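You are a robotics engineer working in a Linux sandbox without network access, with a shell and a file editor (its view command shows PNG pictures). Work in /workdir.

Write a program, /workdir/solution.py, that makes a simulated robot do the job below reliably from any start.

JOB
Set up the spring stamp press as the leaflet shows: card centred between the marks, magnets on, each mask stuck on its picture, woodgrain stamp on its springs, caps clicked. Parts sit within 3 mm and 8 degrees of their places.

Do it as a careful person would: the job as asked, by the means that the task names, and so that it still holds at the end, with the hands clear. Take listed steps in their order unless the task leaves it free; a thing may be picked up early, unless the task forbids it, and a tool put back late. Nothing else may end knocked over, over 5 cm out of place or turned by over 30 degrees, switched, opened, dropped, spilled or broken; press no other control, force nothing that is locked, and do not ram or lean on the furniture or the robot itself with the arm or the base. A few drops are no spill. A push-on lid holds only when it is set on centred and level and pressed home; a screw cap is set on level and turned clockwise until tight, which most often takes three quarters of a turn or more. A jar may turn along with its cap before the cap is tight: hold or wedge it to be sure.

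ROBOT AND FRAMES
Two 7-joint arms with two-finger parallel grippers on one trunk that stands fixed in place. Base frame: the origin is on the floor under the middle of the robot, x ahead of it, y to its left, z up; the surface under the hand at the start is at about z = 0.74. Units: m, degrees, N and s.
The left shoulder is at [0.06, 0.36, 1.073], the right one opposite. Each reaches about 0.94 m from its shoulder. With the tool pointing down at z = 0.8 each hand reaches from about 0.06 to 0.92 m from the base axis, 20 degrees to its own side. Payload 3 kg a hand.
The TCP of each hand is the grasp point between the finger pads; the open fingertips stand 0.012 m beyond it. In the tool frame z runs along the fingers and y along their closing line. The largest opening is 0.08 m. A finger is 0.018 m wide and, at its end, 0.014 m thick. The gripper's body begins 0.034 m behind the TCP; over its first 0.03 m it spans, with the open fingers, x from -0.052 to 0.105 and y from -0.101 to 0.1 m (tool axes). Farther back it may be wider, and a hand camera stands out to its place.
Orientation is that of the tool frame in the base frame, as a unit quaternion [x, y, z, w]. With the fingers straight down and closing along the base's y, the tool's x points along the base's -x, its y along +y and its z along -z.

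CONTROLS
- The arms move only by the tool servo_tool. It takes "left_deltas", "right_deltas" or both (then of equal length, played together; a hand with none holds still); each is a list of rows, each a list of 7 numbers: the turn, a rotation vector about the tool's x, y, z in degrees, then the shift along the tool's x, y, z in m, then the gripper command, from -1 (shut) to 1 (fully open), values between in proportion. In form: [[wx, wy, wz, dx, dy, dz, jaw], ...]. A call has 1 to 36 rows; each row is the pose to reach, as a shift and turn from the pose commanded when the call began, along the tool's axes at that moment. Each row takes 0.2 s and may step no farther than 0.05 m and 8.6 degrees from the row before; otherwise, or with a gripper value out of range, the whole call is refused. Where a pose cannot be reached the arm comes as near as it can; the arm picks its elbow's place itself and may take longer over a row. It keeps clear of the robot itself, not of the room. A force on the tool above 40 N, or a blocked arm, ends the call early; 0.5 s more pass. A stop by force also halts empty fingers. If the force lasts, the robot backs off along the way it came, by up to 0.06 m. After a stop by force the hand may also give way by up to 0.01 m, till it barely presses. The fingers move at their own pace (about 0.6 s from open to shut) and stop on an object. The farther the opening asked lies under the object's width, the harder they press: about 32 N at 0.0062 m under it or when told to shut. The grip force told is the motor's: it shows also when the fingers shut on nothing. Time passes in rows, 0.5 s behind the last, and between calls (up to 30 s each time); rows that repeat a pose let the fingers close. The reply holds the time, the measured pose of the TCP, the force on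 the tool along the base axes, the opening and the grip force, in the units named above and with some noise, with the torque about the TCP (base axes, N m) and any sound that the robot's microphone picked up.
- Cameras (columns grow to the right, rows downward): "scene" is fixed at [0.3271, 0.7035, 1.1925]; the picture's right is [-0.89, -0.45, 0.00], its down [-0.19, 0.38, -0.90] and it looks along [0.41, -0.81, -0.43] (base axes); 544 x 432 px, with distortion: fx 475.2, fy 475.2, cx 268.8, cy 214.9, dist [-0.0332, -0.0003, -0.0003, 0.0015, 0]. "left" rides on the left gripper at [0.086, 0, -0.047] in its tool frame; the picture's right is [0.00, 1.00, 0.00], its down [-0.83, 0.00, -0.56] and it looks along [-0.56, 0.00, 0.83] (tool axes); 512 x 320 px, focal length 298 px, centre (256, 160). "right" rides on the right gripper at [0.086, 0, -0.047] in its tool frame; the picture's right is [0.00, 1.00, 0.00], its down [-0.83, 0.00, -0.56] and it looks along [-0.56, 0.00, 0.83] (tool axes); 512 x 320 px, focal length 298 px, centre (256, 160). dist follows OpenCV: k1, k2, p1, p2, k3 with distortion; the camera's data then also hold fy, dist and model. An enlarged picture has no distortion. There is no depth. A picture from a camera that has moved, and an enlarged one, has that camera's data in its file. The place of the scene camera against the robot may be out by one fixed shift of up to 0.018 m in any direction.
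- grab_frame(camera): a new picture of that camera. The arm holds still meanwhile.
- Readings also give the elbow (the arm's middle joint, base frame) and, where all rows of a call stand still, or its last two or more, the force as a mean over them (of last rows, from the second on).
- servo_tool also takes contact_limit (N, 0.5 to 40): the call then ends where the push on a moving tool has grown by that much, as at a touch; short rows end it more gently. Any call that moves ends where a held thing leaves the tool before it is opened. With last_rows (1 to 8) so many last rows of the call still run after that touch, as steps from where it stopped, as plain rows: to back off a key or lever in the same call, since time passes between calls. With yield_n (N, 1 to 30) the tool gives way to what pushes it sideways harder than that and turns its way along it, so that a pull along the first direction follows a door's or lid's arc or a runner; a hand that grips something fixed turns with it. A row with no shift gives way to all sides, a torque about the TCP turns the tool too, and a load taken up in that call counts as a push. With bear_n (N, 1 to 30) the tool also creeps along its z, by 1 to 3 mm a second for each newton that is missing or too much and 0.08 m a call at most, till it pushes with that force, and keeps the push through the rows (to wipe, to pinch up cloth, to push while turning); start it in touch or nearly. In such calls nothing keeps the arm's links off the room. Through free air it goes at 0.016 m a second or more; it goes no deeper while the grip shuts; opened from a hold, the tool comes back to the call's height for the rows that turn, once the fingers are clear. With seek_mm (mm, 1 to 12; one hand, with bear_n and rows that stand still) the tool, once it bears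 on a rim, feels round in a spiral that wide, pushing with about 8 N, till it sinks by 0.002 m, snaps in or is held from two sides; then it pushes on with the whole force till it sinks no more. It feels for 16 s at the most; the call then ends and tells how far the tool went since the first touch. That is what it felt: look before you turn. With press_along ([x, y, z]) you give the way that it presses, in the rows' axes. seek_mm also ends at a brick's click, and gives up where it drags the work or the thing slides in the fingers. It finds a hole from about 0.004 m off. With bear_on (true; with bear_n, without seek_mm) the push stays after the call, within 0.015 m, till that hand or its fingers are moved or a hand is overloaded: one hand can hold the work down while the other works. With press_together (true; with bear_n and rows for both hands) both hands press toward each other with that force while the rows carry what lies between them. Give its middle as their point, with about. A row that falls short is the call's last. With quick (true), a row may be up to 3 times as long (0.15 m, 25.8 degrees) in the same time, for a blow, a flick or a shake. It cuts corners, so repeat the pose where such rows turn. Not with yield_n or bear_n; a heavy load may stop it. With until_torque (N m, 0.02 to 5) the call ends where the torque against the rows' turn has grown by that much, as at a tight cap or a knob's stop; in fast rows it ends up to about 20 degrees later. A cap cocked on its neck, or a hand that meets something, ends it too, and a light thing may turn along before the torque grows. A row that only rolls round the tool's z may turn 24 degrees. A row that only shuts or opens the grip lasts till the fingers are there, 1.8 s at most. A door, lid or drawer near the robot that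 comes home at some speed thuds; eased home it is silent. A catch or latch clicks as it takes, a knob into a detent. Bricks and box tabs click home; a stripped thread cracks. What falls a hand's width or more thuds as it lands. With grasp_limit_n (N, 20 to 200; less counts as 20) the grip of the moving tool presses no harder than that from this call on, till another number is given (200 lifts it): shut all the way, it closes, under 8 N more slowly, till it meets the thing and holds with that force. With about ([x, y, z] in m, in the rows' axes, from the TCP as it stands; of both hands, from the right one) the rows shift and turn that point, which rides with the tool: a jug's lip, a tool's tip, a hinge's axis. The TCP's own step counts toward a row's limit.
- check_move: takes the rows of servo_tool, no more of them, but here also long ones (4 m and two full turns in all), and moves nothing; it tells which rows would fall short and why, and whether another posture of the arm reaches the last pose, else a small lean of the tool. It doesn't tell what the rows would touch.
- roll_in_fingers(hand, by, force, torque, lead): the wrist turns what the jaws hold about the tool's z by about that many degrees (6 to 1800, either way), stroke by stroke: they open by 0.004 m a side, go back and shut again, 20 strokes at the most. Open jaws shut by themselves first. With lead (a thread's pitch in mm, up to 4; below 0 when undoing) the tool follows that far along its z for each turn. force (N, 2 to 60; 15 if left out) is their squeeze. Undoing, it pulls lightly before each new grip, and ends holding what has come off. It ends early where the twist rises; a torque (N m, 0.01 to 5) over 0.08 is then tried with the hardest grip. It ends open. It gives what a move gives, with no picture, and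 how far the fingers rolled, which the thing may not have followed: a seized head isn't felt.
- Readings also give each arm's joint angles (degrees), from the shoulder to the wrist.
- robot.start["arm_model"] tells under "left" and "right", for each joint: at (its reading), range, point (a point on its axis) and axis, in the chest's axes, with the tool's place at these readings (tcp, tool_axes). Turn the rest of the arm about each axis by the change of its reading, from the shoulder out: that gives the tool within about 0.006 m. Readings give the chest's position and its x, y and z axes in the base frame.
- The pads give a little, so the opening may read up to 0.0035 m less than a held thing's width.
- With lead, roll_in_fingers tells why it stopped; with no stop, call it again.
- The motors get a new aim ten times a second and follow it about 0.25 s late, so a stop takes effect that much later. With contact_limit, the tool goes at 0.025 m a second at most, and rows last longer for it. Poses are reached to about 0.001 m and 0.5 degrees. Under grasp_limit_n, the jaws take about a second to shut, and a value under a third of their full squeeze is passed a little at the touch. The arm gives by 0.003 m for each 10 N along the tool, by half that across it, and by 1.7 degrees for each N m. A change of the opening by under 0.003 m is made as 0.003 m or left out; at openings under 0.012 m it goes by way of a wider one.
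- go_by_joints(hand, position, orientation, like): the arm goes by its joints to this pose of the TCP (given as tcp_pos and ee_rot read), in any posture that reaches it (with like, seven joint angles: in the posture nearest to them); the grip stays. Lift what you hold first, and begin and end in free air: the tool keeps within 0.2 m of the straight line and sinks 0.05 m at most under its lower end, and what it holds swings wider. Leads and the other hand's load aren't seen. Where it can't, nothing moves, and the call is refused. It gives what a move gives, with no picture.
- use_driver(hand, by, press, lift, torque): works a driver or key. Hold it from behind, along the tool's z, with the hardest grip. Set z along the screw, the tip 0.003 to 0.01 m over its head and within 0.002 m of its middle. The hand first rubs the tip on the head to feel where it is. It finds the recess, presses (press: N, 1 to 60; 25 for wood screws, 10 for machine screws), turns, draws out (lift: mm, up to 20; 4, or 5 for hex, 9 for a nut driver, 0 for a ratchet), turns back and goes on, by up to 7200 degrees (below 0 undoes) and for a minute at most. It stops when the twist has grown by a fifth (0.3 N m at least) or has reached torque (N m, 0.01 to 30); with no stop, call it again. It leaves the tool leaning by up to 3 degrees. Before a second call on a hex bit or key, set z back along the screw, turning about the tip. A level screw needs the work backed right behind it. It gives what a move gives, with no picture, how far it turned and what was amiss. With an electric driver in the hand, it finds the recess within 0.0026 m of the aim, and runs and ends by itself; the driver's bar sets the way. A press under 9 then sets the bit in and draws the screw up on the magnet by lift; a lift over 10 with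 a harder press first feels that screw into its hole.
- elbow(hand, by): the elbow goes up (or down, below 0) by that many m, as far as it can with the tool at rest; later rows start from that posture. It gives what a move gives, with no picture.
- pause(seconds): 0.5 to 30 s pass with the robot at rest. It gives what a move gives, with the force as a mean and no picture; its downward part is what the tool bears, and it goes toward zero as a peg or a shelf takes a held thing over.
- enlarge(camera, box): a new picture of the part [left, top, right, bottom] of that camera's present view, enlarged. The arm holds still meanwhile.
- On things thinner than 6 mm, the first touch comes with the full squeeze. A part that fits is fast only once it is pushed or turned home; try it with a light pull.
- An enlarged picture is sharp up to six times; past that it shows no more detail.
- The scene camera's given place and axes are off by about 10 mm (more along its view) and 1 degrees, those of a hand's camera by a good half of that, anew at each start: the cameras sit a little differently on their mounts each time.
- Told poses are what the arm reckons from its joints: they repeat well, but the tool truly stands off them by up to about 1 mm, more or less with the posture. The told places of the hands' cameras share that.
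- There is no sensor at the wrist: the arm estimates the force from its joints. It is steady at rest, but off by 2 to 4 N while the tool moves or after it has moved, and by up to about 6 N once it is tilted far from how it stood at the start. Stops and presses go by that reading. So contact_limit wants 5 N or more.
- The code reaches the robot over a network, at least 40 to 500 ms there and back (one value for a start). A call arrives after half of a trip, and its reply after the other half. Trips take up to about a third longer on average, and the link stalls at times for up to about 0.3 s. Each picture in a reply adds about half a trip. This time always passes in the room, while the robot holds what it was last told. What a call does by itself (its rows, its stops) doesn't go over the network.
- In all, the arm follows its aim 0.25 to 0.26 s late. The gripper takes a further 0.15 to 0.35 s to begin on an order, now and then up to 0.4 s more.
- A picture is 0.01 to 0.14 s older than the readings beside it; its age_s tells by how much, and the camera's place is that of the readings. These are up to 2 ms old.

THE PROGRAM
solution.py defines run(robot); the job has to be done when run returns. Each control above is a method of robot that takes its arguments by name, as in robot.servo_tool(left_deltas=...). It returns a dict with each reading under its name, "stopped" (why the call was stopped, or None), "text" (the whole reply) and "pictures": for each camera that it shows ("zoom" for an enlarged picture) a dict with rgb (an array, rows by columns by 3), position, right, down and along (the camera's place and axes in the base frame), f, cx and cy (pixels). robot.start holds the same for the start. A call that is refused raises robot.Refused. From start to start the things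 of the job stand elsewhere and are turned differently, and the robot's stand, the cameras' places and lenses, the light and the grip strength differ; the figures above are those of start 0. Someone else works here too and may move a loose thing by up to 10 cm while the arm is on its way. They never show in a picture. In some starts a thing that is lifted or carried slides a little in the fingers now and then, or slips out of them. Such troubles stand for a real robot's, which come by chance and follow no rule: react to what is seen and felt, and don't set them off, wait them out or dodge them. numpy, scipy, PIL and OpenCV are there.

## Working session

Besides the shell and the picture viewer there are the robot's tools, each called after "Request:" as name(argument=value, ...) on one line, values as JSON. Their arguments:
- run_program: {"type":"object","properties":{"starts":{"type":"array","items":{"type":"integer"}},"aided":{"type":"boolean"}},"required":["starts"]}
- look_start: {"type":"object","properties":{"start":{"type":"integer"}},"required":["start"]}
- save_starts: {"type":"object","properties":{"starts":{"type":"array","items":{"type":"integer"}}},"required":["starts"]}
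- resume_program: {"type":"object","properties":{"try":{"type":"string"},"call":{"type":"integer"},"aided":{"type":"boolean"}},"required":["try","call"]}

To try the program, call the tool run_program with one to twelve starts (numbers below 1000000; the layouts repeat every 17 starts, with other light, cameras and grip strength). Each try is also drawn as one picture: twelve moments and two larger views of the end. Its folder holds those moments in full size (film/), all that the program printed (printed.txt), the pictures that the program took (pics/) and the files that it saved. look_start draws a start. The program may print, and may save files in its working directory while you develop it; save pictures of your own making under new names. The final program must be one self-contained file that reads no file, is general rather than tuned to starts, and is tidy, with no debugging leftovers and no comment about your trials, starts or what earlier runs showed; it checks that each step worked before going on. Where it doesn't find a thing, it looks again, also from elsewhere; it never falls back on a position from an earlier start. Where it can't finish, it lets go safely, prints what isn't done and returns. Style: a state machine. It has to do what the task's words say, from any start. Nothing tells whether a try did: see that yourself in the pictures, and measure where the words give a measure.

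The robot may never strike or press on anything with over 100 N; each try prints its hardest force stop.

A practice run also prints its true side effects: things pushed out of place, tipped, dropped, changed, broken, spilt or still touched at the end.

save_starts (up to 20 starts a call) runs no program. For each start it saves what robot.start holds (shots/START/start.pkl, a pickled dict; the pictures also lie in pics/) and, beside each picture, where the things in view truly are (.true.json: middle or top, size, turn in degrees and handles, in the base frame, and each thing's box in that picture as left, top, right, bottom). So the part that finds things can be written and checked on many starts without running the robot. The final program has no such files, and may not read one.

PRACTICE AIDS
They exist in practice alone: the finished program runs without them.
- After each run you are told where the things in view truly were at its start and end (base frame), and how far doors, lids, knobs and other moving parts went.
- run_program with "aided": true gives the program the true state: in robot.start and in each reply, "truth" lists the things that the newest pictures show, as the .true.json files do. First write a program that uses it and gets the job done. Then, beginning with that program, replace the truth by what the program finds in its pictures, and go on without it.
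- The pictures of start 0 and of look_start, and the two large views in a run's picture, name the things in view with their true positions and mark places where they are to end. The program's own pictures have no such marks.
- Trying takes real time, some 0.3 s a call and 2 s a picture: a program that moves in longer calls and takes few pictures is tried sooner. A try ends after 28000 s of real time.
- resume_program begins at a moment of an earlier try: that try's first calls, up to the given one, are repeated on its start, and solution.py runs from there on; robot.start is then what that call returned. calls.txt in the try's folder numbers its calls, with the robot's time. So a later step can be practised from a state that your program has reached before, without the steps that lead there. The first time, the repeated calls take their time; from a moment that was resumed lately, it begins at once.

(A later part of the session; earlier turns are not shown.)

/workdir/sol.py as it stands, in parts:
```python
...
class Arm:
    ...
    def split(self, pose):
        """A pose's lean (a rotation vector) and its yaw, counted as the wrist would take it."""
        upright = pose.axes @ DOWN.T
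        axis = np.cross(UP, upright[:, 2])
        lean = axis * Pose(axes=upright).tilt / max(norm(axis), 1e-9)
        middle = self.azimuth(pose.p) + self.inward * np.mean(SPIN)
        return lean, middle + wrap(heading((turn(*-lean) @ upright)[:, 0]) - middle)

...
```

Request:
run_program(starts=[1,3,4,6,8,9,12,13,15,0,2,7], aided=true)

```text
start 1: the program ran to its end; ended at 846 s after 538 calls; force stops 3, the hardest at 45 N; side effects: none; picture: runs/048_start1/film.png
truly, at the start (base frame, m): spring stamp press middle [0.607, -0.008, 0.773], turned -89.0 degrees; stamped card panel middle [0.517, 0.159, 0.764], turned -88.0 degrees; blue maple mask middle [0.722, 0.152, 0.756], turned -111.0 degrees; blue birch mask middle [0.727, 0.248, 0.756], turned -66.0 degrees; blue beech mask middle [0.72, 0.2, 0.756], turned -81.0 degrees; blue large acorn mask middle [0.668, 0.229, 0.756], turned -106.0 degrees; blue small acorn mask middle [0.666, 0.169, 0.756], turned -81.0 degrees; woodgrain stamp bar middle [0.669, -0.18, 0.776], turned -101.0 degrees; coil spring middle [0.702, -0.333, 0.764], turned -101.0 degrees; red knob magnet middle [0.6, -0.295, 0.758], turned 72.0 degrees; coil spring middle [0.692, -0.386, 0.764], turned -101.0 degrees; red knob magnet middle [0.584, -0.365, 0.758], turned -101.0 degrees; yellow post cap middle [0.648, -0.322, 0.757], turned -101.0 degrees; yellow post cap middle [0.638, -0.375, 0.757], turned -101.0 degrees; card rest middle [0.527, 0.159, 0.752], turned -88.0 degrees; stamp rest middle [0.669, -0.18, 0.75], turned -101.0 degrees
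truly, at the end (base frame, m): spring stamp press middle [0.607, -0.008, 0.773], turned -89.0 degrees; stamped card panel middle [0.606, -0.008, 0.756], turned -89.0 degrees; blue maple mask middle [0.646, -0.024, 0.765], turned -89.0 degrees; blue birch mask middle [0.609, 0.02, 0.765], turned -89.0 degrees; blue beech mask middle [0.594, -0.036, 0.765], turned -91.0 degrees; blue large acorn mask middle [0.567, -0.004, 0.765], turned -89.0 degrees; blue small acorn mask middle [0.552, 0.029, 0.765], turned -89.0 degrees; woodgrain stamp bar middle [0.608, -0.011, 0.811], turned -88.0 degrees; coil spring middle [0.707, -0.006, 0.768], turned -100.0 degrees; red knob magnet middle [0.552, -0.05, 0.767], turned 73.0 degrees; coil spring middle [0.507, -0.01, 0.768], turned -70.0 degrees; red knob magnet middle [0.66, 0.036, 0.767], turned -10.0 degrees; yellow post cap middle [0.648, -0.322, 0.757], turned -101.0 degrees; yellow post cap middle [0.638, -0.375, 0.757], turned -101.0 degrees; peg board middle [0.643, -0.349, 0.75], turned -101.0 degrees; toadstool cut-out middle [0.605, 0.418, 0.771], turned -90.0 degrees
stamp bar: it is nowhere to be seen
stamp bar: it is nowhere to be seen
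stamp bar: the right arm was stopped: stopped in row 2 (right hand): the force on the tool passed its limit at 45 N (the readings are from after the stop) (hand on the other arm); the commanded pose is now the measured one
stamp bar: the right arm was stopped: stopped in row 2 (left hand): the force on the tool passed its limit at 40 N (the readings are from after the stop); the commanded pose is now the measured one
stamp bar: the right arm was stopped: stopped in row 2 (left hand): the force on the tool passed its limit at 40 N (the readings are from after the stop); the commanded pose is now the measured one
stamp bar: it is nowhere to be seen
Not done: stamp bar, far cap, near cap

start 3: the program ran to its end; ended at 967 s after 460 calls; force stops 0; side effects: none; picture: runs/048_start3/film.png
truly, at the start (base frame, m): spring stamp press middle [0.66, 0.022, 0.773], turned -96.0 degrees; stamped card panel middle [0.583, 0.214, 0.764], turned -67.0 degrees; blue maple mask middle [0.823, 0.18, 0.756], turned -115.0 degrees; blue birch mask middle [0.834, 0.275, 0.756], turned -70.0 degrees; blue beech mask middle [0.824, 0.228, 0.756], turned -85.0 degrees; blue large acorn mask middle [0.774, 0.26, 0.756], turned -110.0 degrees; blue small acorn mask middle [0.768, 0.2, 0.756], turned -85.0 degrees; woodgrain stamp bar middle [0.697, -0.134, 0.776], turned -91.0 degrees; coil spring middle [0.793, -0.284, 0.764], turned -95.0 degrees; red knob magnet middle [0.719, -0.221, 0.758], turned -123.0 degrees; coil spring middle [0.782, -0.327, 0.764], turned -123.0 degrees; red knob magnet middle [0.69, -0.267, 0.758], turned -123.0 degrees; yellow post cap middle [0.765, -0.252, 0.757], turned -123.0 degrees; yellow post cap middle [0.717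, -0.295, 0.757], turned -122.0 degrees; stamp rest middle [0.697, -0.134, 0.75], turned -91.0 degrees; peg board middle [0.751, -0.274, 0.75], turned -123.0 degrees
truly, at the end (base frame, m): spring stamp press middle [0.66, 0.022, 0.773], turned -96.0 degrees; stamped card panel middle [0.659, 0.022, 0.756], turned -95.0 degrees; blue maple mask middle [0.698, 0.003, 0.765], turned -96.0 degrees; blue birch mask middle [0.667, 0.051, 0.765], turned -94.0 degrees; blue beech mask middle [0.642, -0.004, 0.765], turned -95.0 degrees; blue large acorn mask middle [0.62, 0.031, 0.765], turned -95.0 degrees; blue small acorn mask middle [0.611, 0.065, 0.765], turned -95.0 degrees; woodgrain stamp bar middle [0.659, 0.021, 0.8], turned -96.0 degrees; coil spring middle [0.561, 0.032, 0.768], turned -55.0 degrees; red knob magnet middle [0.602, -0.013, 0.767], turned -99.0 degrees; coil spring middle [0.76, 0.012, 0.768], turned -129.0 degrees; red knob magnet middle [0.72, 0.06, 0.767], turned -9.0 degrees; yellow post cap middle [0.561, 0.032, 0.802], turned -69.0 degrees; yellow post cap middle [0.76, 0.012, 0.802], turned -52.0 degrees; peg board middle [0.751, -0.274, 0.75], turned -123.0 degrees; card rest middle [0.591, 0.217, 0.752], turned -68.0 degrees

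start 4: the program ran to its end; ended at 523 s after 303 calls; force stops 0; side effects: none; picture: runs/048_start4/film.png
truly, at the start (base frame, m): spring stamp press middle [0.611, -0.074, 0.773], turned -86.0 degrees; stamped card panel middle [0.442, 0.114, 0.764], turned -97.0 degrees; blue maple mask middle [0.722, 0.108, 0.756], turned -116.0 degrees; blue birch mask middle [0.736, 0.203, 0.756], turned -71.0 degrees; blue beech mask middle [0.725, 0.156, 0.756], turned -86.0 degrees; blue large acorn mask middle [0.667, 0.196, 0.755], turned 80.0 degrees; blue small acorn mask middle [0.671, 0.111, 0.755], turned 97.0 degrees; woodgrain stamp bar middle [0.548, -0.239, 0.776], turned -89.0 degrees; coil spring middle [0.738, -0.338, 0.764], turned -67.0 degrees; red knob magnet middle [0.636, -0.38, 0.758], turned -67.0 degrees; coil spring middle [0.759, -0.388, 0.764], turned -67.0 degrees; red knob magnet middle [0.657, -0.43, 0.758], turned -67.0 degrees; yellow post cap middle [0.687, -0.359, 0.757], turned -67.0 degrees; yellow post cap middle [0.708, -0.409, 0.757], turned -67.0 degrees; green beech leaf cut-out middle [0.675, 0.292, 0.787], turned -90.0 degrees; black mask tile middle [0.705, 0.154, 0.743], turned -96.0 degrees
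truly, at the end (base frame, m): spring stamp press middle [0.611, -0.074, 0.773], turned -86.0 degrees; stamped card panel middle [0.611, -0.073, 0.756], turned -86.0 degrees; blue maple mask middle [0.652, -0.088, 0.765], turned -86.0 degrees; blue birch mask middle [0.613, -0.044, 0.765], turned -86.0 degrees; blue beech mask middle [0.598, -0.103, 0.765], turned -86.0 degrees; blue large acorn mask middle [0.668, 0.195, 0.755], turned 79.0 degrees; blue small acorn mask middle [0.555, -0.04, 0.765], turned -86.0 degrees; woodgrain stamp bar middle [0.548, -0.239, 0.776], turned -89.0 degrees; coil spring middle [0.738, -0.338, 0.764], turned -67.0 degrees; red knob magnet middle [0.559, -0.12, 0.767], turned -63.0 degrees; coil spring middle [0.759, -0.388, 0.764], turned -67.0 degrees; red knob magnet middle [0.664, -0.029, 0.767], turned 42.0 degrees; yellow post cap middle [0.687, -0.359, 0.757], turned -67.0 degrees; yellow post cap middle [0.708, -0.409, 0.757], turned -67.0 degrees; stamp rest middle [0.548, -0.239, 0.75], turned -89.0 degrees; black mask tile middle [0.705, 0.153, 0.743], turned -96.0 degrees

start 6: the program ran to its end; ended at 538 s after 290 calls; force stops 0; side effects: none; picture: runs/048_start6/film.png
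truly, at the start (base frame, m): spring stamp press middle [0.566, -0.064, 0.773], turned -84.0 degrees; stamped card panel middle [0.522, 0.169, 0.764], turned -94.0 degrees; blue maple mask middle [0.706, 0.092, 0.756], turned -117.0 degrees; blue birch mask middle [0.722, 0.187, 0.756], turned -72.0 degrees; blue beech mask middle [0.71, 0.14, 0.756], turned -87.0 degrees; blue large acorn mask middle [0.661, 0.174, 0.756], turned -112.0 degrees; blue small acorn mask middle [0.657, 0.1, 0.755], turned 130.0 degrees; woodgrain stamp bar middle [0.448, -0.3, 0.762], turned 7.0 degrees; coil spring middle [0.629, -0.338, 0.764], turned 71.0 degrees; red knob magnet middle [0.506, -0.327, 0.758], turned -89.0 degrees; coil spring middle [0.617, -0.378, 0.764], turned -89.0 degrees; red knob magnet middle [0.507, -0.381, 0.758], turned -89.0 degrees; yellow post cap middle [0.561, -0.325, 0.757], turned -89.0 degrees; yellow post cap middle [0.578, -0.38, 0.757], turned 168.0 degrees; stamp rest middle [0.574, -0.227, 0.75], turned -89.0 degrees; green beech leaf cut-out middle [0.675, 0.292, 0.787], turned -90.0 degrees
truly, at the end (base frame, m): spring stamp press middle [0.566, -0.064, 0.773], turned -84.0 degrees; stamped card panel middle [0.564, -0.063, 0.756], turned -84.0 degrees; blue maple mask middle [0.605, -0.076, 0.765], turned -84.0 degrees; blue birch mask middle [0.564, -0.035, 0.765], turned -84.0 degrees; blue beech mask middle [0.552, -0.093, 0.765], turned -85.0 degrees; blue large acorn mask middle [0.661, 0.176, 0.756], turned -114.0 degrees; blue small acorn mask middle [0.653, 0.102, 0.755], turned 128.0 degrees; woodgrain stamp bar middle [0.448, -0.3, 0.762], turned 7.0 degrees; coil spring middle [0.629, -0.338, 0.764], turned 71.0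 degrees; red knob magnet middle [0.514, -0.111, 0.767], turned -83.0 degrees; coil spring middle [0.617, -0.378, 0.764], turned -89.0 degrees; red knob magnet middle [0.615, -0.015, 0.767], turned 8.0 degrees; yellow post cap middle [0.561, -0.325, 0.757], turned -89.0 degrees; yellow post cap middle [0.578, -0.38, 0.757], turned 168.0 degrees; stamp rest middle [0.574, -0.227, 0.75], turned -89.0 degrees; card rest middle [0.529, 0.168, 0.752], turned -95.0 degrees

start 8: the program ran to its end; ended at 510 s after 301 calls; force stops 0; side effects: none; picture: runs/048_start8/film.png
truly, at the start (base frame, m): spring stamp press middle [0.753, 0.024, 0.773], turned -91.0 degrees; stamped card panel middle [0.668, 0.23, 0.764], turned -98.0 degrees; blue maple mask middle [0.827, 0.202, 0.756], turned -116.0 degrees; blue birch mask middle [0.842, 0.313, 0.755], turned -99.0 degrees; blue beech mask middle [0.83, 0.25, 0.756], turned -86.0 degrees; blue large acorn mask middle [0.781, 0.284, 0.756], turned -111.0 degrees; blue small acorn mask middle [0.773, 0.224, 0.756], turned -86.0 degrees; woodgrain stamp bar middle [0.738, -0.132, 0.776], turned -83.0 degrees; coil spring middle [0.808, -0.251, 0.764], turned -65.0 degrees; red knob magnet middle [0.708, -0.297, 0.758], turned -65.0 degrees; coil spring middle [0.841, -0.311, 0.764], turned 79.0 degrees; red knob magnet middle [0.73, -0.346, 0.758], turned -65.0 degrees; yellow post cap middle [0.758, -0.274, 0.757], turned -65.0 degrees; yellow post cap middle [0.78, -0.323, 0.757], turned -65.0 degrees; acorn cut-out middle [0.705, 0.392, 0.769], turned -90.0 degrees; green beech leaf cut-out middle [0.775, 0.392, 0.787], turned -90.0 degrees
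truly, at the end (base frame, m): spring stamp press middle [0.714, 0.025, 0.773], turned -91.0 degrees; stamped card panel middle [0.715, 0.024, 0.756], turned -90.0 degrees; blue maple mask middle [0.755, 0.007, 0.765], turned -90.0 degrees; blue birch mask middle [0.718, 0.053, 0.765], turned -89.0 degrees; blue beech mask middle [0.701, -0.004, 0.765], turned -91.0 degrees; blue large acorn mask middle [0.781, 0.284, 0.756], turned -111.0 degrees; blue small acorn mask middle [0.773, 0.225, 0.756], turned -86.0 degrees; woodgrain stamp bar middle [0.738, -0.132, 0.776], turned -83.0 degrees; coil spring middle [0.808, -0.251, 0.764], turned -65.0 degrees; red knob magnet middle [0.77, 0.068, 0.767], turned -35.0 degrees; coil spring middle [0.841, -0.311, 0.764], turned 79.0 degrees; red knob magnet middle [0.659, -0.016, 0.767], turned -65.0 degrees; yellow post cap middle [0.758, -0.274, 0.757], turned -65.0 degrees; yellow post cap middle [0.78, -0.323, 0.757], turned -65.0 degrees; stamp rest middle [0.738, -0.132, 0.75], turned -83.0 degrees; card rest middle [0.675, 0.23, 0.752], turned -99.0 degrees

start 9: the program ran to its end; ended at 663 s after 394 calls; force stops 0; side effects: none; picture: runs/048_start9/film.png
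truly, at the start (base frame, m): spring stamp press middle [0.716, -0.116, 0.773], turned -89.0 degrees; blue maple mask middle [0.83, 0.058, 0.756], turned -114.0 degrees; blue birch mask middle [0.846, 0.166, 0.755], turned 11.0 degrees; blue beech mask middle [0.831, 0.106, 0.756], turned -84.0 degrees; blue large acorn mask middle [0.781, 0.138, 0.756], turned -109.0 degrees; blue small acorn mask middle [0.775, 0.078, 0.756], turned -84.0 degrees; woodgrain stamp bar middle [0.841, -0.337, 0.76], turned -19.0 degrees; coil spring middle [0.712, -0.4, 0.764], turned -102.0 degrees; red knob magnet middle [0.605, -0.363, 0.758], turned 27.0 degrees; coil spring middle [0.7, -0.453, 0.764], turned -102.0 degrees; red knob magnet middle [0.593, -0.43, 0.758], turned -102.0 degrees; yellow post cap middle [0.644, -0.371, 0.757], turned -95.0 degrees; yellow post cap middle [0.647, -0.442, 0.757], turned -102.0 degrees; red maple leaf cut-out middle [0.615, 0.715, 0.784], turned -90.0 degrees; peg board middle [0.652, -0.415, 0.75], turned -102.0 degrees; stamp rest middle [0.71, -0.28, 0.75], turned -90.0 degrees
truly, at the end (base frame, m): spring stamp press middle [0.643, -0.148, 0.773], turned -90.0 degrees; stamped card panel middle [0.643, -0.148, 0.756], turned -90.0 degrees; blue maple mask middle [0.682, -0.164, 0.765], turned -89.0 degrees; blue birch mask middle [0.647, -0.119, 0.765], turned -90.0 degrees; blue beech mask middle [0.63, -0.177, 0.765], turned -91.0 degrees; blue large acorn mask middle [0.602, -0.143, 0.765], turned -90.0 degrees; blue small acorn mask middle [0.589, -0.11, 0.765], turned -89.0 degrees; woodgrain stamp bar middle [0.841, -0.337, 0.76], turned -19.0 degrees; coil spring middle [0.712, -0.4, 0.764], turned -102.0 degrees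; red knob magnet middle [0.588, -0.19, 0.767], turned 27.0 degrees; coil spring middle [0.7, -0.453, 0.764], turned -102.0 degrees; red knob magnet middle [0.698, -0.105, 0.767], turned -12.0 degrees; yellow post cap middle [0.644, -0.371, 0.757], turned -95.0 degrees; yellow post cap middle [0.647, -0.442, 0.757], turned -102.0 degrees; stamp rest middle [0.71, -0.28, 0.75], turned -90.0 degrees; card rest middle [0.6, 0.108, 0.752], turned -82.0 degrees
card: the press is no longer where it was
near magnet: the right arm was stopped: stopped in row 4 (right hand): the held thing left the tool; the commanded pose is now the measured one

start 12: the program ran to its end; ended at 689 s after 361 calls; force stops 0; side effects: none; picture: runs/048_start12/film.png
truly, at the start (base frame, m): spring stamp press middle [0.661, 0.013, 0.773], turned -90.0 degrees; stamped card panel middle [0.54, 0.236, 0.764], turned -104.0 degrees; blue maple mask middle [0.768, 0.208, 0.756], turned -114.0 degrees; blue birch mask middle [0.779, 0.303, 0.756], turned -69.0 degrees; blue beech mask middle [0.769, 0.256, 0.756], turned -84.0 degrees; blue large acorn mask middle [0.719, 0.287, 0.756], turned -109.0 degrees; blue small acorn mask middle [0.713, 0.227, 0.756], turned -84.0 degrees; woodgrain stamp bar middle [0.555, -0.136, 0.776], turned -86.0 degrees; coil spring middle [0.588, -0.231, 0.764], turned -75.0 degrees; red knob magnet middle [0.481, -0.259, 0.758], turned -75.0 degrees; coil spring middle [0.602, -0.283, 0.764], turned -75.0 degrees; red knob magnet middle [0.495, -0.311, 0.758], turned -75.0 degrees; yellow post cap middle [0.546, -0.227, 0.757], turned 58.0 degrees; yellow post cap middle [0.549, -0.297, 0.757], turned -75.0 degrees; acorn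 cut-out middle [0.655, 0.392, 0.769], turned -90.0 degrees; stamp rest middle [0.555, -0.136, 0.75], turned -86.0 degrees
truly, at the end (base frame, m): spring stamp press middle [0.661, 0.013, 0.773], turned -90.0 degrees; stamped card panel middle [0.661, 0.013, 0.756], turned -90.0 degrees; blue maple mask middle [0.701, -0.004, 0.765], turned -90.0 degrees; blue birch mask middle [0.668, 0.042, 0.765], turned -90.0 degrees; blue beech mask middle [0.648, -0.016, 0.765], turned -91.0 degrees; blue large acorn mask middle [0.621, 0.019, 0.765], turned -91.0 degrees; blue small acorn mask middle [0.608, 0.052, 0.765], turned -90.0 degrees; woodgrain stamp bar middle [0.555, -0.136, 0.776], turned -86.0 degrees; coil spring middle [0.588, -0.231, 0.764], turned -75.0 degrees; red knob magnet middle [0.606, -0.028, 0.767], turned -90.0 degrees; coil spring middle [0.602, -0.283, 0.764], turned -75.0 degrees; red knob magnet middle [0.715, 0.056, 0.767], turned 0.0 degrees; yellow post cap middle [0.546, -0.227, 0.757], turned 58.0 degrees; yellow post cap middle [0.549, -0.297, 0.757], turned -75.0 degrees; stamp rest middle [0.555, -0.136, 0.75], turned -86.0 degrees; card rest middle [0.535, 0.238, 0.752], turned -104.0 degrees

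start 13: the program ran to its end; ended at 492 s after 238 calls; force stops 0; side effects: none; picture: runs/048_start13/film.png
truly, at the start (base frame, m): spring stamp press middle [0.757, 0.022, 0.773], turned -83.0 degrees; stamped card panel middle [0.609, 0.216, 0.764], turned -100.0 degrees; blue maple mask middle [0.858, 0.189, 0.756], turned -101.0 degrees; blue birch mask middle [0.847, 0.285, 0.756], turned -56.0 degrees; blue beech mask middle [0.848, 0.236, 0.756], turned -71.0 degrees; blue large acorn mask middle [0.792, 0.256, 0.756], turned -96.0 degrees; blue small acorn mask middle [0.804, 0.206, 0.755], turned -154.0 degrees; woodgrain stamp bar middle [0.742, -0.147, 0.776], turned -91.0 degrees; coil spring middle [0.765, -0.25, 0.764], turned -100.0 degrees; red knob magnet middle [0.657, -0.231, 0.758], turned -100.0 degrees; coil spring middle [0.774, -0.292, 0.764], turned -160.0 degrees; red knob magnet middle [0.641, -0.269, 0.758], turned -76.0 degrees; yellow post cap middle [0.704, -0.228, 0.757], turned -2.0 degrees; yellow post cap middle [0.702, -0.294, 0.757], turned -100.0 degrees; peg board middle [0.707, -0.267, 0.75], turned -100.0 degrees; stamp rest middle [0.742, -0.147, 0.75], turned -91.0 degrees
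truly, at the end (base frame, m): spring stamp press middle [0.719, 0.016, 0.773], turned -85.0 degrees; stamped card panel middle [0.719, 0.016, 0.756], turned -85.0 degrees; blue maple mask middle [0.76, 0.002, 0.765], turned -85.0 degrees; blue birch mask middle [0.847, 0.285, 0.756], turned -56.0 degrees; blue beech mask middle [0.848, 0.237, 0.756], turned -71.0 degrees; blue large acorn mask middle [0.792, 0.256, 0.756], turned -96.0 degrees; blue small acorn mask middle [0.804, 0.206, 0.755], turned -154.0 degrees; woodgrain stamp bar middle [0.742, -0.147, 0.776], turned -91.0 degrees; coil spring middle [0.765, -0.25, 0.764], turned -100.0 degrees; red knob magnet middle [0.769, 0.063, 0.767], turned -79.0 degrees; coil spring middle [0.774, -0.292, 0.764], turned -160.0 degrees; red knob magnet middle [0.667, -0.03, 0.767], turned -157.0 degrees; yellow post cap middle [0.704, -0.228, 0.757], turned -2.0 degrees; yellow post cap middle [0.702, -0.294, 0.757], turned -100.0 degrees; black mask tile middle [0.829, 0.23, 0.743], turned -81.0 degrees; green beech leaf cut-out middle [0.775, 0.392, 0.787], turned -90.0 degrees
near magnet: the near magnet is no longer where it was

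start 15: the program ran to its end; ended at 771 s after 455 calls; force stops 0; side effects: none; picture: runs/048_start15/film.png
truly, at the start (base frame, m): spring stamp press middle [0.661, 0.035, 0.773], turned -85.0 degrees; stamped card panel middle [0.552, 0.235, 0.764], turned -90.0 degrees; blue maple mask middle [0.783, 0.191, 0.756], turned -112.0 degrees; blue birch mask middle [0.789, 0.287, 0.756], turned -67.0 degrees; blue beech mask middle [0.782, 0.239, 0.756], turned -82.0 degrees; blue large acorn mask middle [0.713, 0.255, 0.755], turned -41.0 degrees; blue small acorn mask middle [0.717, 0.195, 0.755], turned -170.0 degrees; woodgrain stamp bar middle [0.662, -0.149, 0.776], turned -92.0 degrees; coil spring middle [0.686, -0.243, 0.764], turned -95.0 degrees; red knob magnet middle [0.576, -0.234, 0.758], turned -95.0 degrees; coil spring middle [0.682, -0.296, 0.764], turned -95.0 degrees; red knob magnet middle [0.593, -0.281, 0.758], turned 34.0 degrees; yellow post cap middle [0.618, -0.238, 0.757], turned -82.0 degrees; yellow post cap middle [0.627, -0.292, 0.757], turned -95.0 degrees; peg board middle [0.629, -0.265, 0.75], turned -95.0 degrees; stamp rest middle [0.662, -0.149, 0.75], turned -92.0 degrees
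truly, at the end (base frame, m): spring stamp press middle [0.661, 0.035, 0.773], turned -85.0 degrees; stamped card panel middle [0.662, 0.035, 0.756], turned -84.0 degrees; blue maple mask middle [0.703, 0.023, 0.765], turned -84.0 degrees; blue birch mask middle [0.662, 0.064, 0.765], turned -85.0 degrees; blue beech mask middle [0.651, 0.006, 0.765], turned -85.0 degrees; blue large acorn mask middle [0.622, 0.037, 0.765], turned -85.0 degrees; blue small acorn mask middle [0.606, 0.068, 0.765], turned -83.0 degrees; woodgrain stamp bar middle [0.661, 0.036, 0.8], turned -85.0 degrees; coil spring middle [0.761, 0.045, 0.768], turned -103.0 degrees; red knob magnet middle [0.611, -0.011, 0.767], turned -105.0 degrees; coil spring middle [0.562, 0.027, 0.768], turned -60.0 degrees; red knob magnet middle [0.712, 0.083, 0.767], turned 160.0 degrees; yellow post cap middle [0.761, 0.044, 0.802], turned -2.0 degrees; yellow post cap middle [0.562, 0.027, 0.802], turned -15.0 degrees; peg board middle [0.629, -0.265, 0.75], turned -95.0 degrees; card rest middle [0.559, 0.235, 0.752], turned -90.0 degrees

start 0: the program ran to its end; ended at 649 s after 450 calls; force stops 0; side effects: none; picture: runs/048_start0/film.png
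truly, at the start (base frame, m): spring stamp press middle [0.661, 0.039, 0.773], turned -93.0 degrees; stamped card panel middle [0.648, 0.239, 0.764], turned -120.0 degrees; blue maple mask middle [0.852, 0.18, 0.755], turned -123.0 degrees; blue birch mask middle [0.841, 0.291, 0.756], turned -57.0 degrees; blue beech mask middle [0.842, 0.243, 0.756], turned -72.0 degrees; blue large acorn mask middle [0.786, 0.263, 0.756], turned -97.0 degrees; blue small acorn mask middle [0.793, 0.204, 0.756], turned -72.0 degrees; woodgrain stamp bar middle [0.739, -0.128, 0.776], turned -84.0 degrees; coil spring middle [0.726, -0.242, 0.764], turned -68.0 degrees; red knob magnet middle [0.624, -0.283, 0.758], turned -68.0 degrees; coil spring middle [0.746, -0.293, 0.764], turned -68.0 degrees; red knob magnet middle [0.644, -0.333, 0.758], turned -68.0 degrees; yellow post cap middle [0.675, -0.262, 0.757], turned -68.0 degrees; yellow post cap middle [0.695, -0.313, 0.757], turned -68.0 degrees; acorn cut-out middle [0.705, 0.392, 0.769], turned -90.0 degrees; green beech leaf cut-out middle [0.775, 0.392, 0.787], turned -90.0 degrees
truly, at the end (base frame, m): spring stamp press middle [0.661, 0.039, 0.773], turned -93.0 degrees; stamped card panel middle [0.661, 0.039, 0.756], turned -93.0 degrees; blue maple mask middle [0.852, 0.18, 0.755], turned -123.0 degrees; blue birch mask middle [0.841, 0.291, 0.756], turned -57.0 degrees; blue beech mask middle [0.842, 0.243, 0.756], turned -72.0 degrees; blue large acorn mask middle [0.786, 0.263, 0.756], turned -97.0 degrees; blue small acorn mask middle [0.793, 0.204, 0.756], turned -72.0 degrees; woodgrain stamp bar middle [0.661, 0.039, 0.8], turned -93.0 degrees; coil spring middle [0.561, 0.045, 0.768], turned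 -136.0 degrees; red knob magnet middle [0.718, 0.078, 0.767], turned 18.0 degrees; coil spring middle [0.76, 0.033, 0.768], turned -42.0 degrees; red knob magnet middle [0.606, 0.0, 0.767], turned -72.0 degrees; yellow post cap middle [0.761, 0.033, 0.802], turned -41.0 degrees; yellow post cap middle [0.764, -0.041, 0.761], turned -84.0 degrees; peg board middle [0.685, -0.288, 0.75], turned -68.0 degrees; acorn cut-out middle [0.635, 0.468, 0.769], turned -90.0 degrees
far spring: DROP at [ 0.737 -0.145  0.826]
far cap: DROP at [ 0.737 -0.087  0.833]
far cap: the far cap is no longer where it was
far cap: the far cap is no longer where it was
near cap: the near cap is no longer where it was
near cap: the near cap is no longer where it was
near cap: the near cap is no longer where it was
near cap: the near cap is no longer where it was
near cap: the near cap is no longer where it was
Not done: near cap

start 2: the program ran to its end; ended at 812 s after 441 calls; force stops 0; side effects: none; picture: runs/048_start2/film.png
truly, at the start (base frame, m): spring stamp press middle [0.705, -0.005, 0.773], turned -92.0 degrees; stamped card panel middle [0.591, 0.162, 0.764], turned -98.0 degrees; blue maple mask middle [0.826, 0.15, 0.756], turned -106.0 degrees; blue birch mask middle [0.823, 0.246, 0.756], turned -61.0 degrees; blue beech mask middle [0.821, 0.198, 0.756], turned -76.0 degrees; blue large acorn mask middle [0.767, 0.222, 0.756], turned -101.0 degrees; blue small acorn mask middle [0.769, 0.162, 0.756], turned -76.0 degrees; woodgrain stamp bar middle [0.548, -0.281, 0.759], turned 4.0 degrees; coil spring middle [0.817, -0.294, 0.764], turned -82.0 degrees; red knob magnet middle [0.708, -0.31, 0.758], turned -82.0 degrees; coil spring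 middle [0.837, -0.35, 0.764], turned 156.0 degrees; red knob magnet middle [0.716, -0.364, 0.758], turned -82.0 degrees; yellow post cap middle [0.744, -0.304, 0.757], turned -159.0 degrees; yellow post cap middle [0.771, -0.355, 0.757], turned -82.0 degrees; peg board middle [0.767, -0.329, 0.75], turned -82.0 degrees; stamp rest middle [0.71, -0.18, 0.75], turned -90.0 degrees
truly, at the end (base frame, m): spring stamp press middle [0.705, -0.005, 0.773], turned -92.0 degrees; stamped card panel middle [0.705, -0.005, 0.756], turned -91.0 degrees; blue maple mask middle [0.826, 0.15, 0.756], turned -106.0 degrees; blue birch mask middle [0.823, 0.246, 0.756], turned -61.0 degrees; blue beech mask middle [0.821, 0.198, 0.756], turned -76.0 degrees; blue large acorn mask middle [0.767, 0.222, 0.756], turned -101.0 degrees; blue small acorn mask middle [0.769, 0.162, 0.756], turned -76.0 degrees; woodgrain stamp bar middle [0.705, -0.006, 0.8], turned 88.0 degrees; coil spring middle [0.805, -0.008, 0.768], turned -53.0 degrees; red knob magnet middle [0.761, 0.036, 0.767], turned -68.0 degrees; coil spring middle [0.605, -0.002, 0.768], turned -8.0 degrees; red knob magnet middle [0.65, -0.046, 0.767], turned -83.0 degrees; yellow post cap middle [0.805, -0.009, 0.802], turned -130.0 degrees; yellow post cap middle [0.605, -0.002, 0.802], turned 92.0 degrees; peg board middle [0.767, -0.329, 0.75], turned -82.0 degrees; acorn cut-out middle [0.635, 0.418, 0.769], turned -90.0 degrees
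far spring: DROP at [ 0.826 -0.258  0.841]
far cap: DROP at [ 0.776 -0.292  0.833]
near cap: the fingers met something on their way to the near cap
near cap: the near cap did not go over its post
near cap: the near cap did not go over its post

start 7: the program ran to its end; ended at 790 s after 491 calls; force stops 0; side effects: none; picture: runs/048_start7/film.png
truly, at the start (base frame, m): spring stamp press middle [0.662, 0.02, 0.773], turned -93.0 degrees; stamped card panel middle [0.535, 0.229, 0.764], turned -69.0 degrees; blue maple mask middle [0.776, 0.177, 0.756], turned -128.0 degrees; blue birch mask middle [0.809, 0.268, 0.756], turned -83.0 degrees; blue beech mask middle [0.789, 0.224, 0.756], turned -98.0 degrees; blue large acorn mask middle [0.748, 0.266, 0.756], turned -123.0 degrees; blue small acorn mask middle [0.728, 0.21, 0.756], turned -98.0 degrees; woodgrain stamp bar middle [0.688, -0.141, 0.776], turned -93.0 degrees; coil spring middle [0.681, -0.237, 0.764], turned -78.0 degrees; red knob magnet middle [0.573, -0.26, 0.758], turned -78.0 degrees; coil spring middle [0.692, -0.29, 0.764], turned -78.0 degrees; red knob magnet middle [0.585, -0.313, 0.758], turned -78.0 degrees; yellow post cap middle [0.627, -0.248, 0.757], turned -78.0 degrees; yellow post cap middle [0.628, -0.32, 0.757], turned 13.0 degrees; green beech leaf cut-out middle [0.725, 0.392, 0.787], turned -90.0 degrees; acorn cut-out middle [0.655, 0.392, 0.769], turned -90.0 degrees
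truly, at the end (base frame, m): spring stamp press middle [0.662, 0.02, 0.773], turned -93.0 degrees; stamped card panel middle [0.662, 0.021, 0.756], turned -93.0 degrees; blue maple mask middle [0.701, 0.002, 0.765], turned -93.0 degrees; blue birch mask middle [0.809, 0.267, 0.756], turned -83.0 degrees; blue beech mask middle [0.789, 0.223, 0.756], turned -98.0 degrees; blue large acorn mask middle [0.748, 0.266, 0.756], turned -123.0 degrees; blue small acorn mask middle [0.658, 0.118, 0.746], turned 159.0 degrees; woodgrain stamp bar middle [0.688, -0.141, 0.776], turned -93.0 degrees; coil spring middle [0.681, -0.237, 0.764], turned -78.0 degrees; red knob magnet middle [0.605, -0.018, 0.767], turned -96.0 degrees; coil spring middle [0.692, -0.29, 0.764], turned -78.0 degrees; red knob magnet middle [0.719, 0.06, 0.767], turned -5.0 degrees; yellow post cap middle [0.627, -0.248, 0.757], turned -78.0 degrees; yellow post cap middle [0.628, -0.32, 0.757], turned 13.0 degrees; green beech leaf cut-out middle [0.725, 0.392, 0.787], turned -90.0 degrees; acorn cut-out middle [0.655, 0.392, 0.769], turned -90.0 degrees
maple mask: DROP at [0.719 0.042 0.831]
small acorn mask: DROP at [0.638 0.094 0.848]
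small acorn mask: it is nowhere to be seen
small acorn mask: it is nowhere to be seen
small acorn mask: it is nowhere to be seen
small acorn mask: it is nowhere to be seen
Not done: small acorn mask, far spring, near spring, stamp bar, far cap, near cap
```

```bash
cd /workdir; for s in 1 3 4 6 8 9 12 13 15 7; do echo "== $s"; cut -c6- runs/048_start$s/taps.txt; grep END runs/048_start$s/log.txt | sed 's/\[.*\]//'; done
```

```text
== 1
maple maple .10 .13 .11 t0 o17 7 6 1 1 1 1 1 1 1 1 1 1 .1 => 1
beech beech .14 .15 t0 o17 6 1 1 1 1 1 1 1 1 1 1 1 .1 => 1
birch birch 16 .15 t0 o17 7 1 1 1 1 1 1 1 1 1 1 1 .1 => 1
small small .19 .18 t0 o9 6 1 1 1 1 1 .1 => 1
large large .20 .21 t0 o15 10 7 1 1 1 1 .1 => 1
 846 #538 END real 1370  card 1.0/-0 0.4/-0 1.9/-2 1.2/-0 0.4/-0 1.1/-0 mag 1.0 1.1
== 3
maple maple .16 .14 t0 o17 6 1 1 1 1 1 1 1 1 1 1 1 .1 => 1
beech beech .18 .15 t0 o17 9 1 1 1 1 1 1 1 1 1 1 1 .1 => 1
birch birch .18 .28 .20 t0 o17 9 1 1 1 1 1 1 1 1 1 1 1 .1 => 1
small small .27 .21 t0 o9 12 1 1 1 1 1 .1 => 1
large large .1 .1 .1 t0 o15 1 1 1 1 1 1 .1 => 1
 967 #460 END real 1445  card 1.0/1 1.6/-1 1.8/0 1.6/1 1.6/0 0.7/0 mag 2.5 2.7
== 4
maple maple .11 .10 t0 o17 5 1 1 1 1 1 1 1 1 1 1 1 .1 => 1
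beech beech .14 .13 .12 t0 o17 8 8 6 1 1 1 1 1 1 1 1 1 .1 => 1
birch birch .1 .1 t0 o17 1 5 7 11 6 1 1 1 1 1 1 1 .1 => 0
small small .40 .39 t0 o9 35 23 29 24 27 25 .25 => 33
 523 #303 END real 2041  card 1.0/-0 0.8/-0 1.1/-0 0.2/-0 1.3/-0 mag 1.3 2.0
== 6
maple maple .13 .14 t0 o17 8 5 7 9 6 8 7 1 4 7 10 9 .10 => 15
maple maple .14 .17 .13 t0 o17 8 7 7 9 7 9 7 1 1 1 1 1 .1 => 1
beech beech .18 .17 .17 t0 o17 9 10 8 1 1 1 1 1 1 1 1 1 .1 => 0
 538 #290 END real 2022  card 2.2/-0 0.6/-0 1.1/-1 1.6/-0 mag 0.6 0.8
== 8
maple maple .11 .10 t0 o17 4 1 1 1 1 1 1 1 1 1 1 1 .1 => 1
beech beech .15 .13 t0 o17 8 9 6 1 1 1 1 1 1 1 1 1 .1 => 0
birch birch .1 .1 .1 t0 o17 1 1 1 1 1 1 1 1 1 1 1 6 .15 => 21
birch beech .18 .22 .19 t0 o17 19 20 19 19 18 21 19 21 22 21 22 22 .24 => 21
 510 #301 END real 2032  card 1.4/1 0.0/0 1.0/-1 1.0/1 mag 2.0 2.2
== 9
maple maple .13 .17 t10 o17 7 9 4 1 1 1 1 1 1 1 1 1 .1 => 1
beech beech .1 .1 t0 o17 1 1 1 1 1 1 1 1 1 1 1 1 .1 => 1
birch birch 21 .19 t0 o17 5 8 20 24 23 24 23 21 24 23 24 22 .30 => 27
birch beech .27 .26 t0 o17 7 1 1 1 1 1 1 1 1 1 1 1 .1 => 1
small small .27 .27 .27 t0 o9 9 1 1 1 1 1 .1 => 1
 663 #394 END real 2034  card 0.0/0 1.4/1 1.0/-1 0.0/0 1.0/1 1.0/0 mag 0.0 1.0
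== 12
maple maple .1 .1 t0 o17 1 1 1 1 1 1 1 1 1 1 1 1 .1 => 1
beech beech .1 .1 t0 o17 1 1 1 1 1 1 1 1 1 1 1 1 .1 => 0
birch birch 1 .1 .1 t0 o17 1 1 1 1 1 1 1 1 1 1 1 1 .1 => 1
small small .20 .23 t0 o9 13 16 8 1 1 1 .1 => 1
large large .23 .28 t0 o15 11 1 1 1 1 1 .1 => 1
 689 #361 END real 2058  card 0.0/0 0.0/0 1.0/-1 3.0/0 1.0/0 1.0/-1 mag 1.0 1.4
== 13
maple maple .12 .15 t5 o17 15 14 14 15 14 16 15 15 16 17 16 15 .19 => 20
maple maple .16 .15 t5 o17 17 19 19 20 19 19 17 14 25 20 24 22 .22 => 21
 490 #238 END real 2001  card 0.0/0 0.6/0 mag 1.2 1.1
== 15
maple maple .1 .1 .1 t0 o17 1 1 1 1 1 1 1 1 1 1 1 1 .1 => 1
beech beech .14 .15 t0 o17 6 5 1 1 1 1 1 1 1 1 1 1 .1 => 0
birch birch 1 .1 .1 t0 o17 1 1 1 1 1 1 1 1 1 1 1 1 .1 => 0
small small .18 .19 t0 o9 6 1 1 1 1 1 .1 => 1
large large 22 .24 .19 t0 o15 8 1 1 1 1 1 .1 => 1
 771 #455 END real 1145  card 1.0/1 0.9/-0 1.3/-1 1.0/-1 1.0/1 1.2/-1 mag 1.7 0.6
== 7
maple maple .1 .1 t0 o17 1 1 1 1 1 1 1 1 1 1 1 1 .1 => 1
 790 #491 END real 740  card 1.0/-0 0.1/-0 73.3/-108 mag 0.1 0.1
```

```bash
cd /workdir; cat > cost2.py <<'E'
import sys,re
for s in sys.argv[2:]:
    o=[];last=None
    for l in open('runs/%s_start%s/times.txt'%(sys.argv[1],s)):
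        m=re.match(r'(\d+) (.*) (\w+) (\S+) \+(\S+) real (\S+)',l); n,tag,call,c,dt,real=m.groups()
        if float(dt)<.6 or not re.search('mask|spring|bar|cap',tag): continue
        r=float(real)/float(dt)
        if tag!=last: o.append('\n '*(tag.startswith('find'))+'%s#%s'%(tag.replace('check_card','cc').replace(' mask','')[:12] if tag.startswith('find') else tag.split(':')[0].replace('check_card','cc'),n))
        last=tag; o.append('.' if r<3.5 else '%.0f'%r)
    print('==',s,re.sub(r'(?<=\.) (?=\.)','',' '.join(o)))
E
python3 cost2.py 048 4 6 12 8; grep -E "mask|check|AUDIT" runs/048_start12/log.txt | tail -12 | cut -c1-170;  tail -5 runs/048_start6/log.txt | cut -c1-170
```

```text
== 4 begin#146 ... 
 find:maple#150 . pick#153 ..... carry#159 . seat#161 ... 7 10 11 10 5 ............. cc#182 . check#184 . 
 find:beech#186 .. pick#192 ..... carry#198 . seat#200 .... 11 13 14 13 12 8 8 6 ........... cc#223 . check#225 . 
 find:birch#227 . pick#230 ...... carry#237 . seat#239 ......... 5 7 11 6 ......... cc#261 . check#263 . 
 find:small a#265 .. pick#270 ..... carry#276 .. seat#279 ... 21 29 40 39 35 23 29 24 27 25 25 33 19 24 30 29 31 27 24 24 27 25
== 6 begin#161 .. 
 find:maple#164 .. pick#170 ...... carry#177 . seat#179 ... 9 11 13 14 8 5 7 9 6 8 7 . 4 7 10 9 10 15 14 17 13 8 7 7 9 7 9 7 ....... cc#217 . check#219 . 
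 find:beech#221 . pick#224 ..... carry#230 . seat#232 ... 12 17 18 17 17 9 10 8 ........... cc#254 . check#256 . 
 find:birch#258 .. pick#262 ...... carry#269 . seat#271 ... 9 23 20 18 22 39 30 21 26 27 28 27 25 25 24 22 22
== 12 begin#164 .. 
 find:maple#167 .. pick#172 ..... carry#178 . seat#180 ...................... cc#202 . check#204 . 
 find:beech#206 .. pick#212 ..... carry#218 . seat#220 ..................... cc#241 . check#243 . 
 find:birch#245 .. pick#250 ....... carry#258 . seat#260 ... 4 .................. cc#282 . check#284 . 
 find:small a#286 .. pick#291 ..... carry#297 . seat#299 ... 14 18 20 23 13 16 8 ..... cc#314 . check#316 . 
 find:large a#318 .. pick#324 ..... carry#330 . seat#332 .... 17 30 23 28 11 ....... cc#348 . centre#350 .... 7 52 104 99 cc#359 101 check#361 80
== 8 begin#141 ... 
 find:maple#145 ..... pick#161 ..... carry#167 . seat#169 ... 6 11 11 10 4 ............. cc#190 . check#192 . 
 find:beech#194 ... pick#202 ..... carry#208 . seat#210 .... 7 15 15 13 8 9 6 ........... cc#232 . check#234 . 
 find:birch#236 .. pick#241 ..... carry#247 . seat#249 .................... 6 15 22 18 22 19 19 20 19 19 18 22 19 21 22 21 22 22 24 21 21 25 18 24 24 28 24 22 23 18 24 21 22
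 273 #143   check (-0.5 -1.4 0.0 | 0.0 t0.0) err(-1.3 -0.5 -2.2 y0.0 t0/0) card (-1.0 -0.2 1.0 | -0.3 t0.0) press (660.1 12.2 753.8 | -90.0 t0.0) -> begin
 306 #163   check (-0.1 0.2 0.0 | 0.0 t0.0) err(-1.0 -0.2 -2.2 y0.0 t0/0) card (-1.0 -0.2 1.0 | -0.3 t0.0) press (660.3 12.4 753.8 | -90.0 t0.0) -> begin
 319 #171 find:maple mask (768.3 208.1 747.9 | -113.9 t0.0) err(0.3 0.1 -0.1 y0.1 t0/0)
 390 #205   check (-0.4 -0.2 0.0 | -0.2 t0.0) err(0.3 0.7 0.5 y-0.5 t0/0) card (-1.1 -1.0 1.0 | -0.3 t0.0) press (660.6 13.5 755.9 | -90.1 t0.0) -> begin
 395 #211 find:beech mask (769.5 257.2 747.9 | -83.5 t0.0) err(-0.5 0.2 -0.1 y0.5 t0/0)
 465 #244   check (0.5 0.3 0.0 | -0.5 t0.0) err(0.0 -0.0 0.5 y-0.1 t0/0) card (-0.7 -1.8 1.0 | -0.5 t0.0) press (660.7 13.7 755.9 | -90.1 t0.0) -> begin
 470 #249 find:birch mask (778.5 305.2 747.9 | -68.2 t0.0) err(0.5 0.2 -0.1 y-0.2 t0/0)
 545 #285   check (-0.1 1.6 0.0 | 0.7 t0.0) err(0.3 0.4 0.5 y1.2 t0/0) card (-0.7 -2.2 1.0 | -0.4 t0.0) press (660.6 13.6 755.9 | -90.0 t0.0) -> begin
 551 #290 find:small acorn mask (711.7 230.6 747.9 | -84.7 t0.0) err(-0.3 0.6 -0.1 y0.3 t0/0)
 605 #317   check (-0.7 0.3 0.0 | 0.9 t0.0) err(-0.0 0.3 0.5 y1.4 t0/0) card (-0.7 -2.2 1.0 | -0.5 t0.0) press (660.5 13.4 755.9 | -90.1 t0.0) -> begin
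 612 #323 find:large acorn mask (719.2 290.1 747.9 | -109.4 t0.0) err(0.2 0.1 -0.1 y0.6 t0/0)
 689 #361 END real 2058 ['large acorn mask', 'far spring', 'near spring', 'stamp bar', 'far cap', 'near cap'] card 0.0/0 0.0/0 1.0/-1 3.0/0 1.0/0 1.0/-1 mag 1.0 1.4
 491 #270   held (0.1 -0.3 -0.3 | -0.2 t0.1) err(-0.6 -0.2 -0.1 y-0.4 t0/0) op 0.0008 conf (-0.5 0.5 0.0 | 0.0 t0.0) 0.96
 497 #272     feel short 3.3  [-0.2, 1.3, 0.7]
 507 #277     feel short 0.5  [-0.3, 1.4, -0.1]
 538 #290 GUARD
 538 #290 END real 2022 ['birch mask', 'small acorn mask', 'large acorn mask', 'far spring', 'near spring', 'stamp bar', 'far cap', 'near cap'] card 2.2/-0 0.6/-0 1.1/-1 
```

```bash
cd /workdir; grep -A22 "find:stamp" runs/048_start1/log.txt | head -34 | cut -c1-190
```

```text
 634 #388 find:stamp bar (672.4 -180.2 754.0 | 78.7 t1.7) err(3.1 0.1 -6.5 y179.7 t2/0)
 644 #395   pick (669.7 -180.1 759.9 | 78.9 t0.2) err(0.7 -0.1 -30.6 y179.9 t0/0) op 0.0291 hand yaw 19 tilt 0 
 647 #397   held (-1.3 0.4 0.8 | -1.1 t1.5) err(0.8 1.0 0.0 y-1.1 t2/0) op 0.0291 conf (-0.1 0.3 0.0 | 0.0 t0.0) 0.85
 652 #399     feel short 14.7  [1.8, 0.0, -1.1]
 662 #407   check None None card (-0.8 -0.3 1.0 | -0.0 t0.0) press (607.2 -8.8 755.8 | -88.8 t0.0) -> find
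 698 #433 !! find:stamp bar Trouble('it is nowhere to be seen')
 704 #439   check None None card (-0.8 -0.2 1.0 | -0.0 t0.0) press (607.2 -8.6 755.8 | -88.8 t0.0) -> find
 744 #466 !! find:stamp bar Trouble('it is nowhere to be seen')
 751 #472   check None None card (-0.8 -0.2 1.0 | -0.1 t0.0) press (607.0 -8.6 755.8 | -88.8 t0.0) -> find
 792 #500     STOP stopped in row 2 (right hand): the force on the tool passed its limit at 45 N (the readings are from after the stop) (hand on the other arm); the commanded pose is now the
 792 #500 !! find:stamp bar Trouble('the right arm was stopped: stopped in row 2 (right hand): the force on the tool passed its limit at 45 N (the readings are from after the stop) (hand on 
 794 #502     STOP stopped in row 2 (left hand): the force on the tool passed its limit at 40 N (the readings are from after the stop); the commanded pose is now the measured one
 794 #502 !! recover:stamp bar Trouble('the right arm was stopped: stopped in row 2 (left hand): the force on the tool passed its limit at 40 N (the readings are from after the stop); the co
 796 #504     STOP stopped in row 2 (left hand): the force on the tool passed its limit at 40 N (the readings are from after the stop); the commanded pose is now the measured one
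 796 #504 !! recover:stamp bar Trouble('the right arm was stopped: stopped in row 2 (left hand): the force on the tool passed its limit at 40 N (the readings are from after the stop); the co
 802 #510   check None None card (-0.7 -0.3 1.0 | -0.0 t0.0) press (607.2 -8.6 755.8 | -88.8 t0.0) -> find
 842 #537 !! find:stamp bar Trouble('it is nowhere to be seen')
 846 #538 END real 1370 ['stamp bar', 'far cap', 'near cap'] card 1.0/-0 0.4/-0 1.9/-2 1.2/-0 0.4/-0 1.1/-0 mag 1.0 1.1
```

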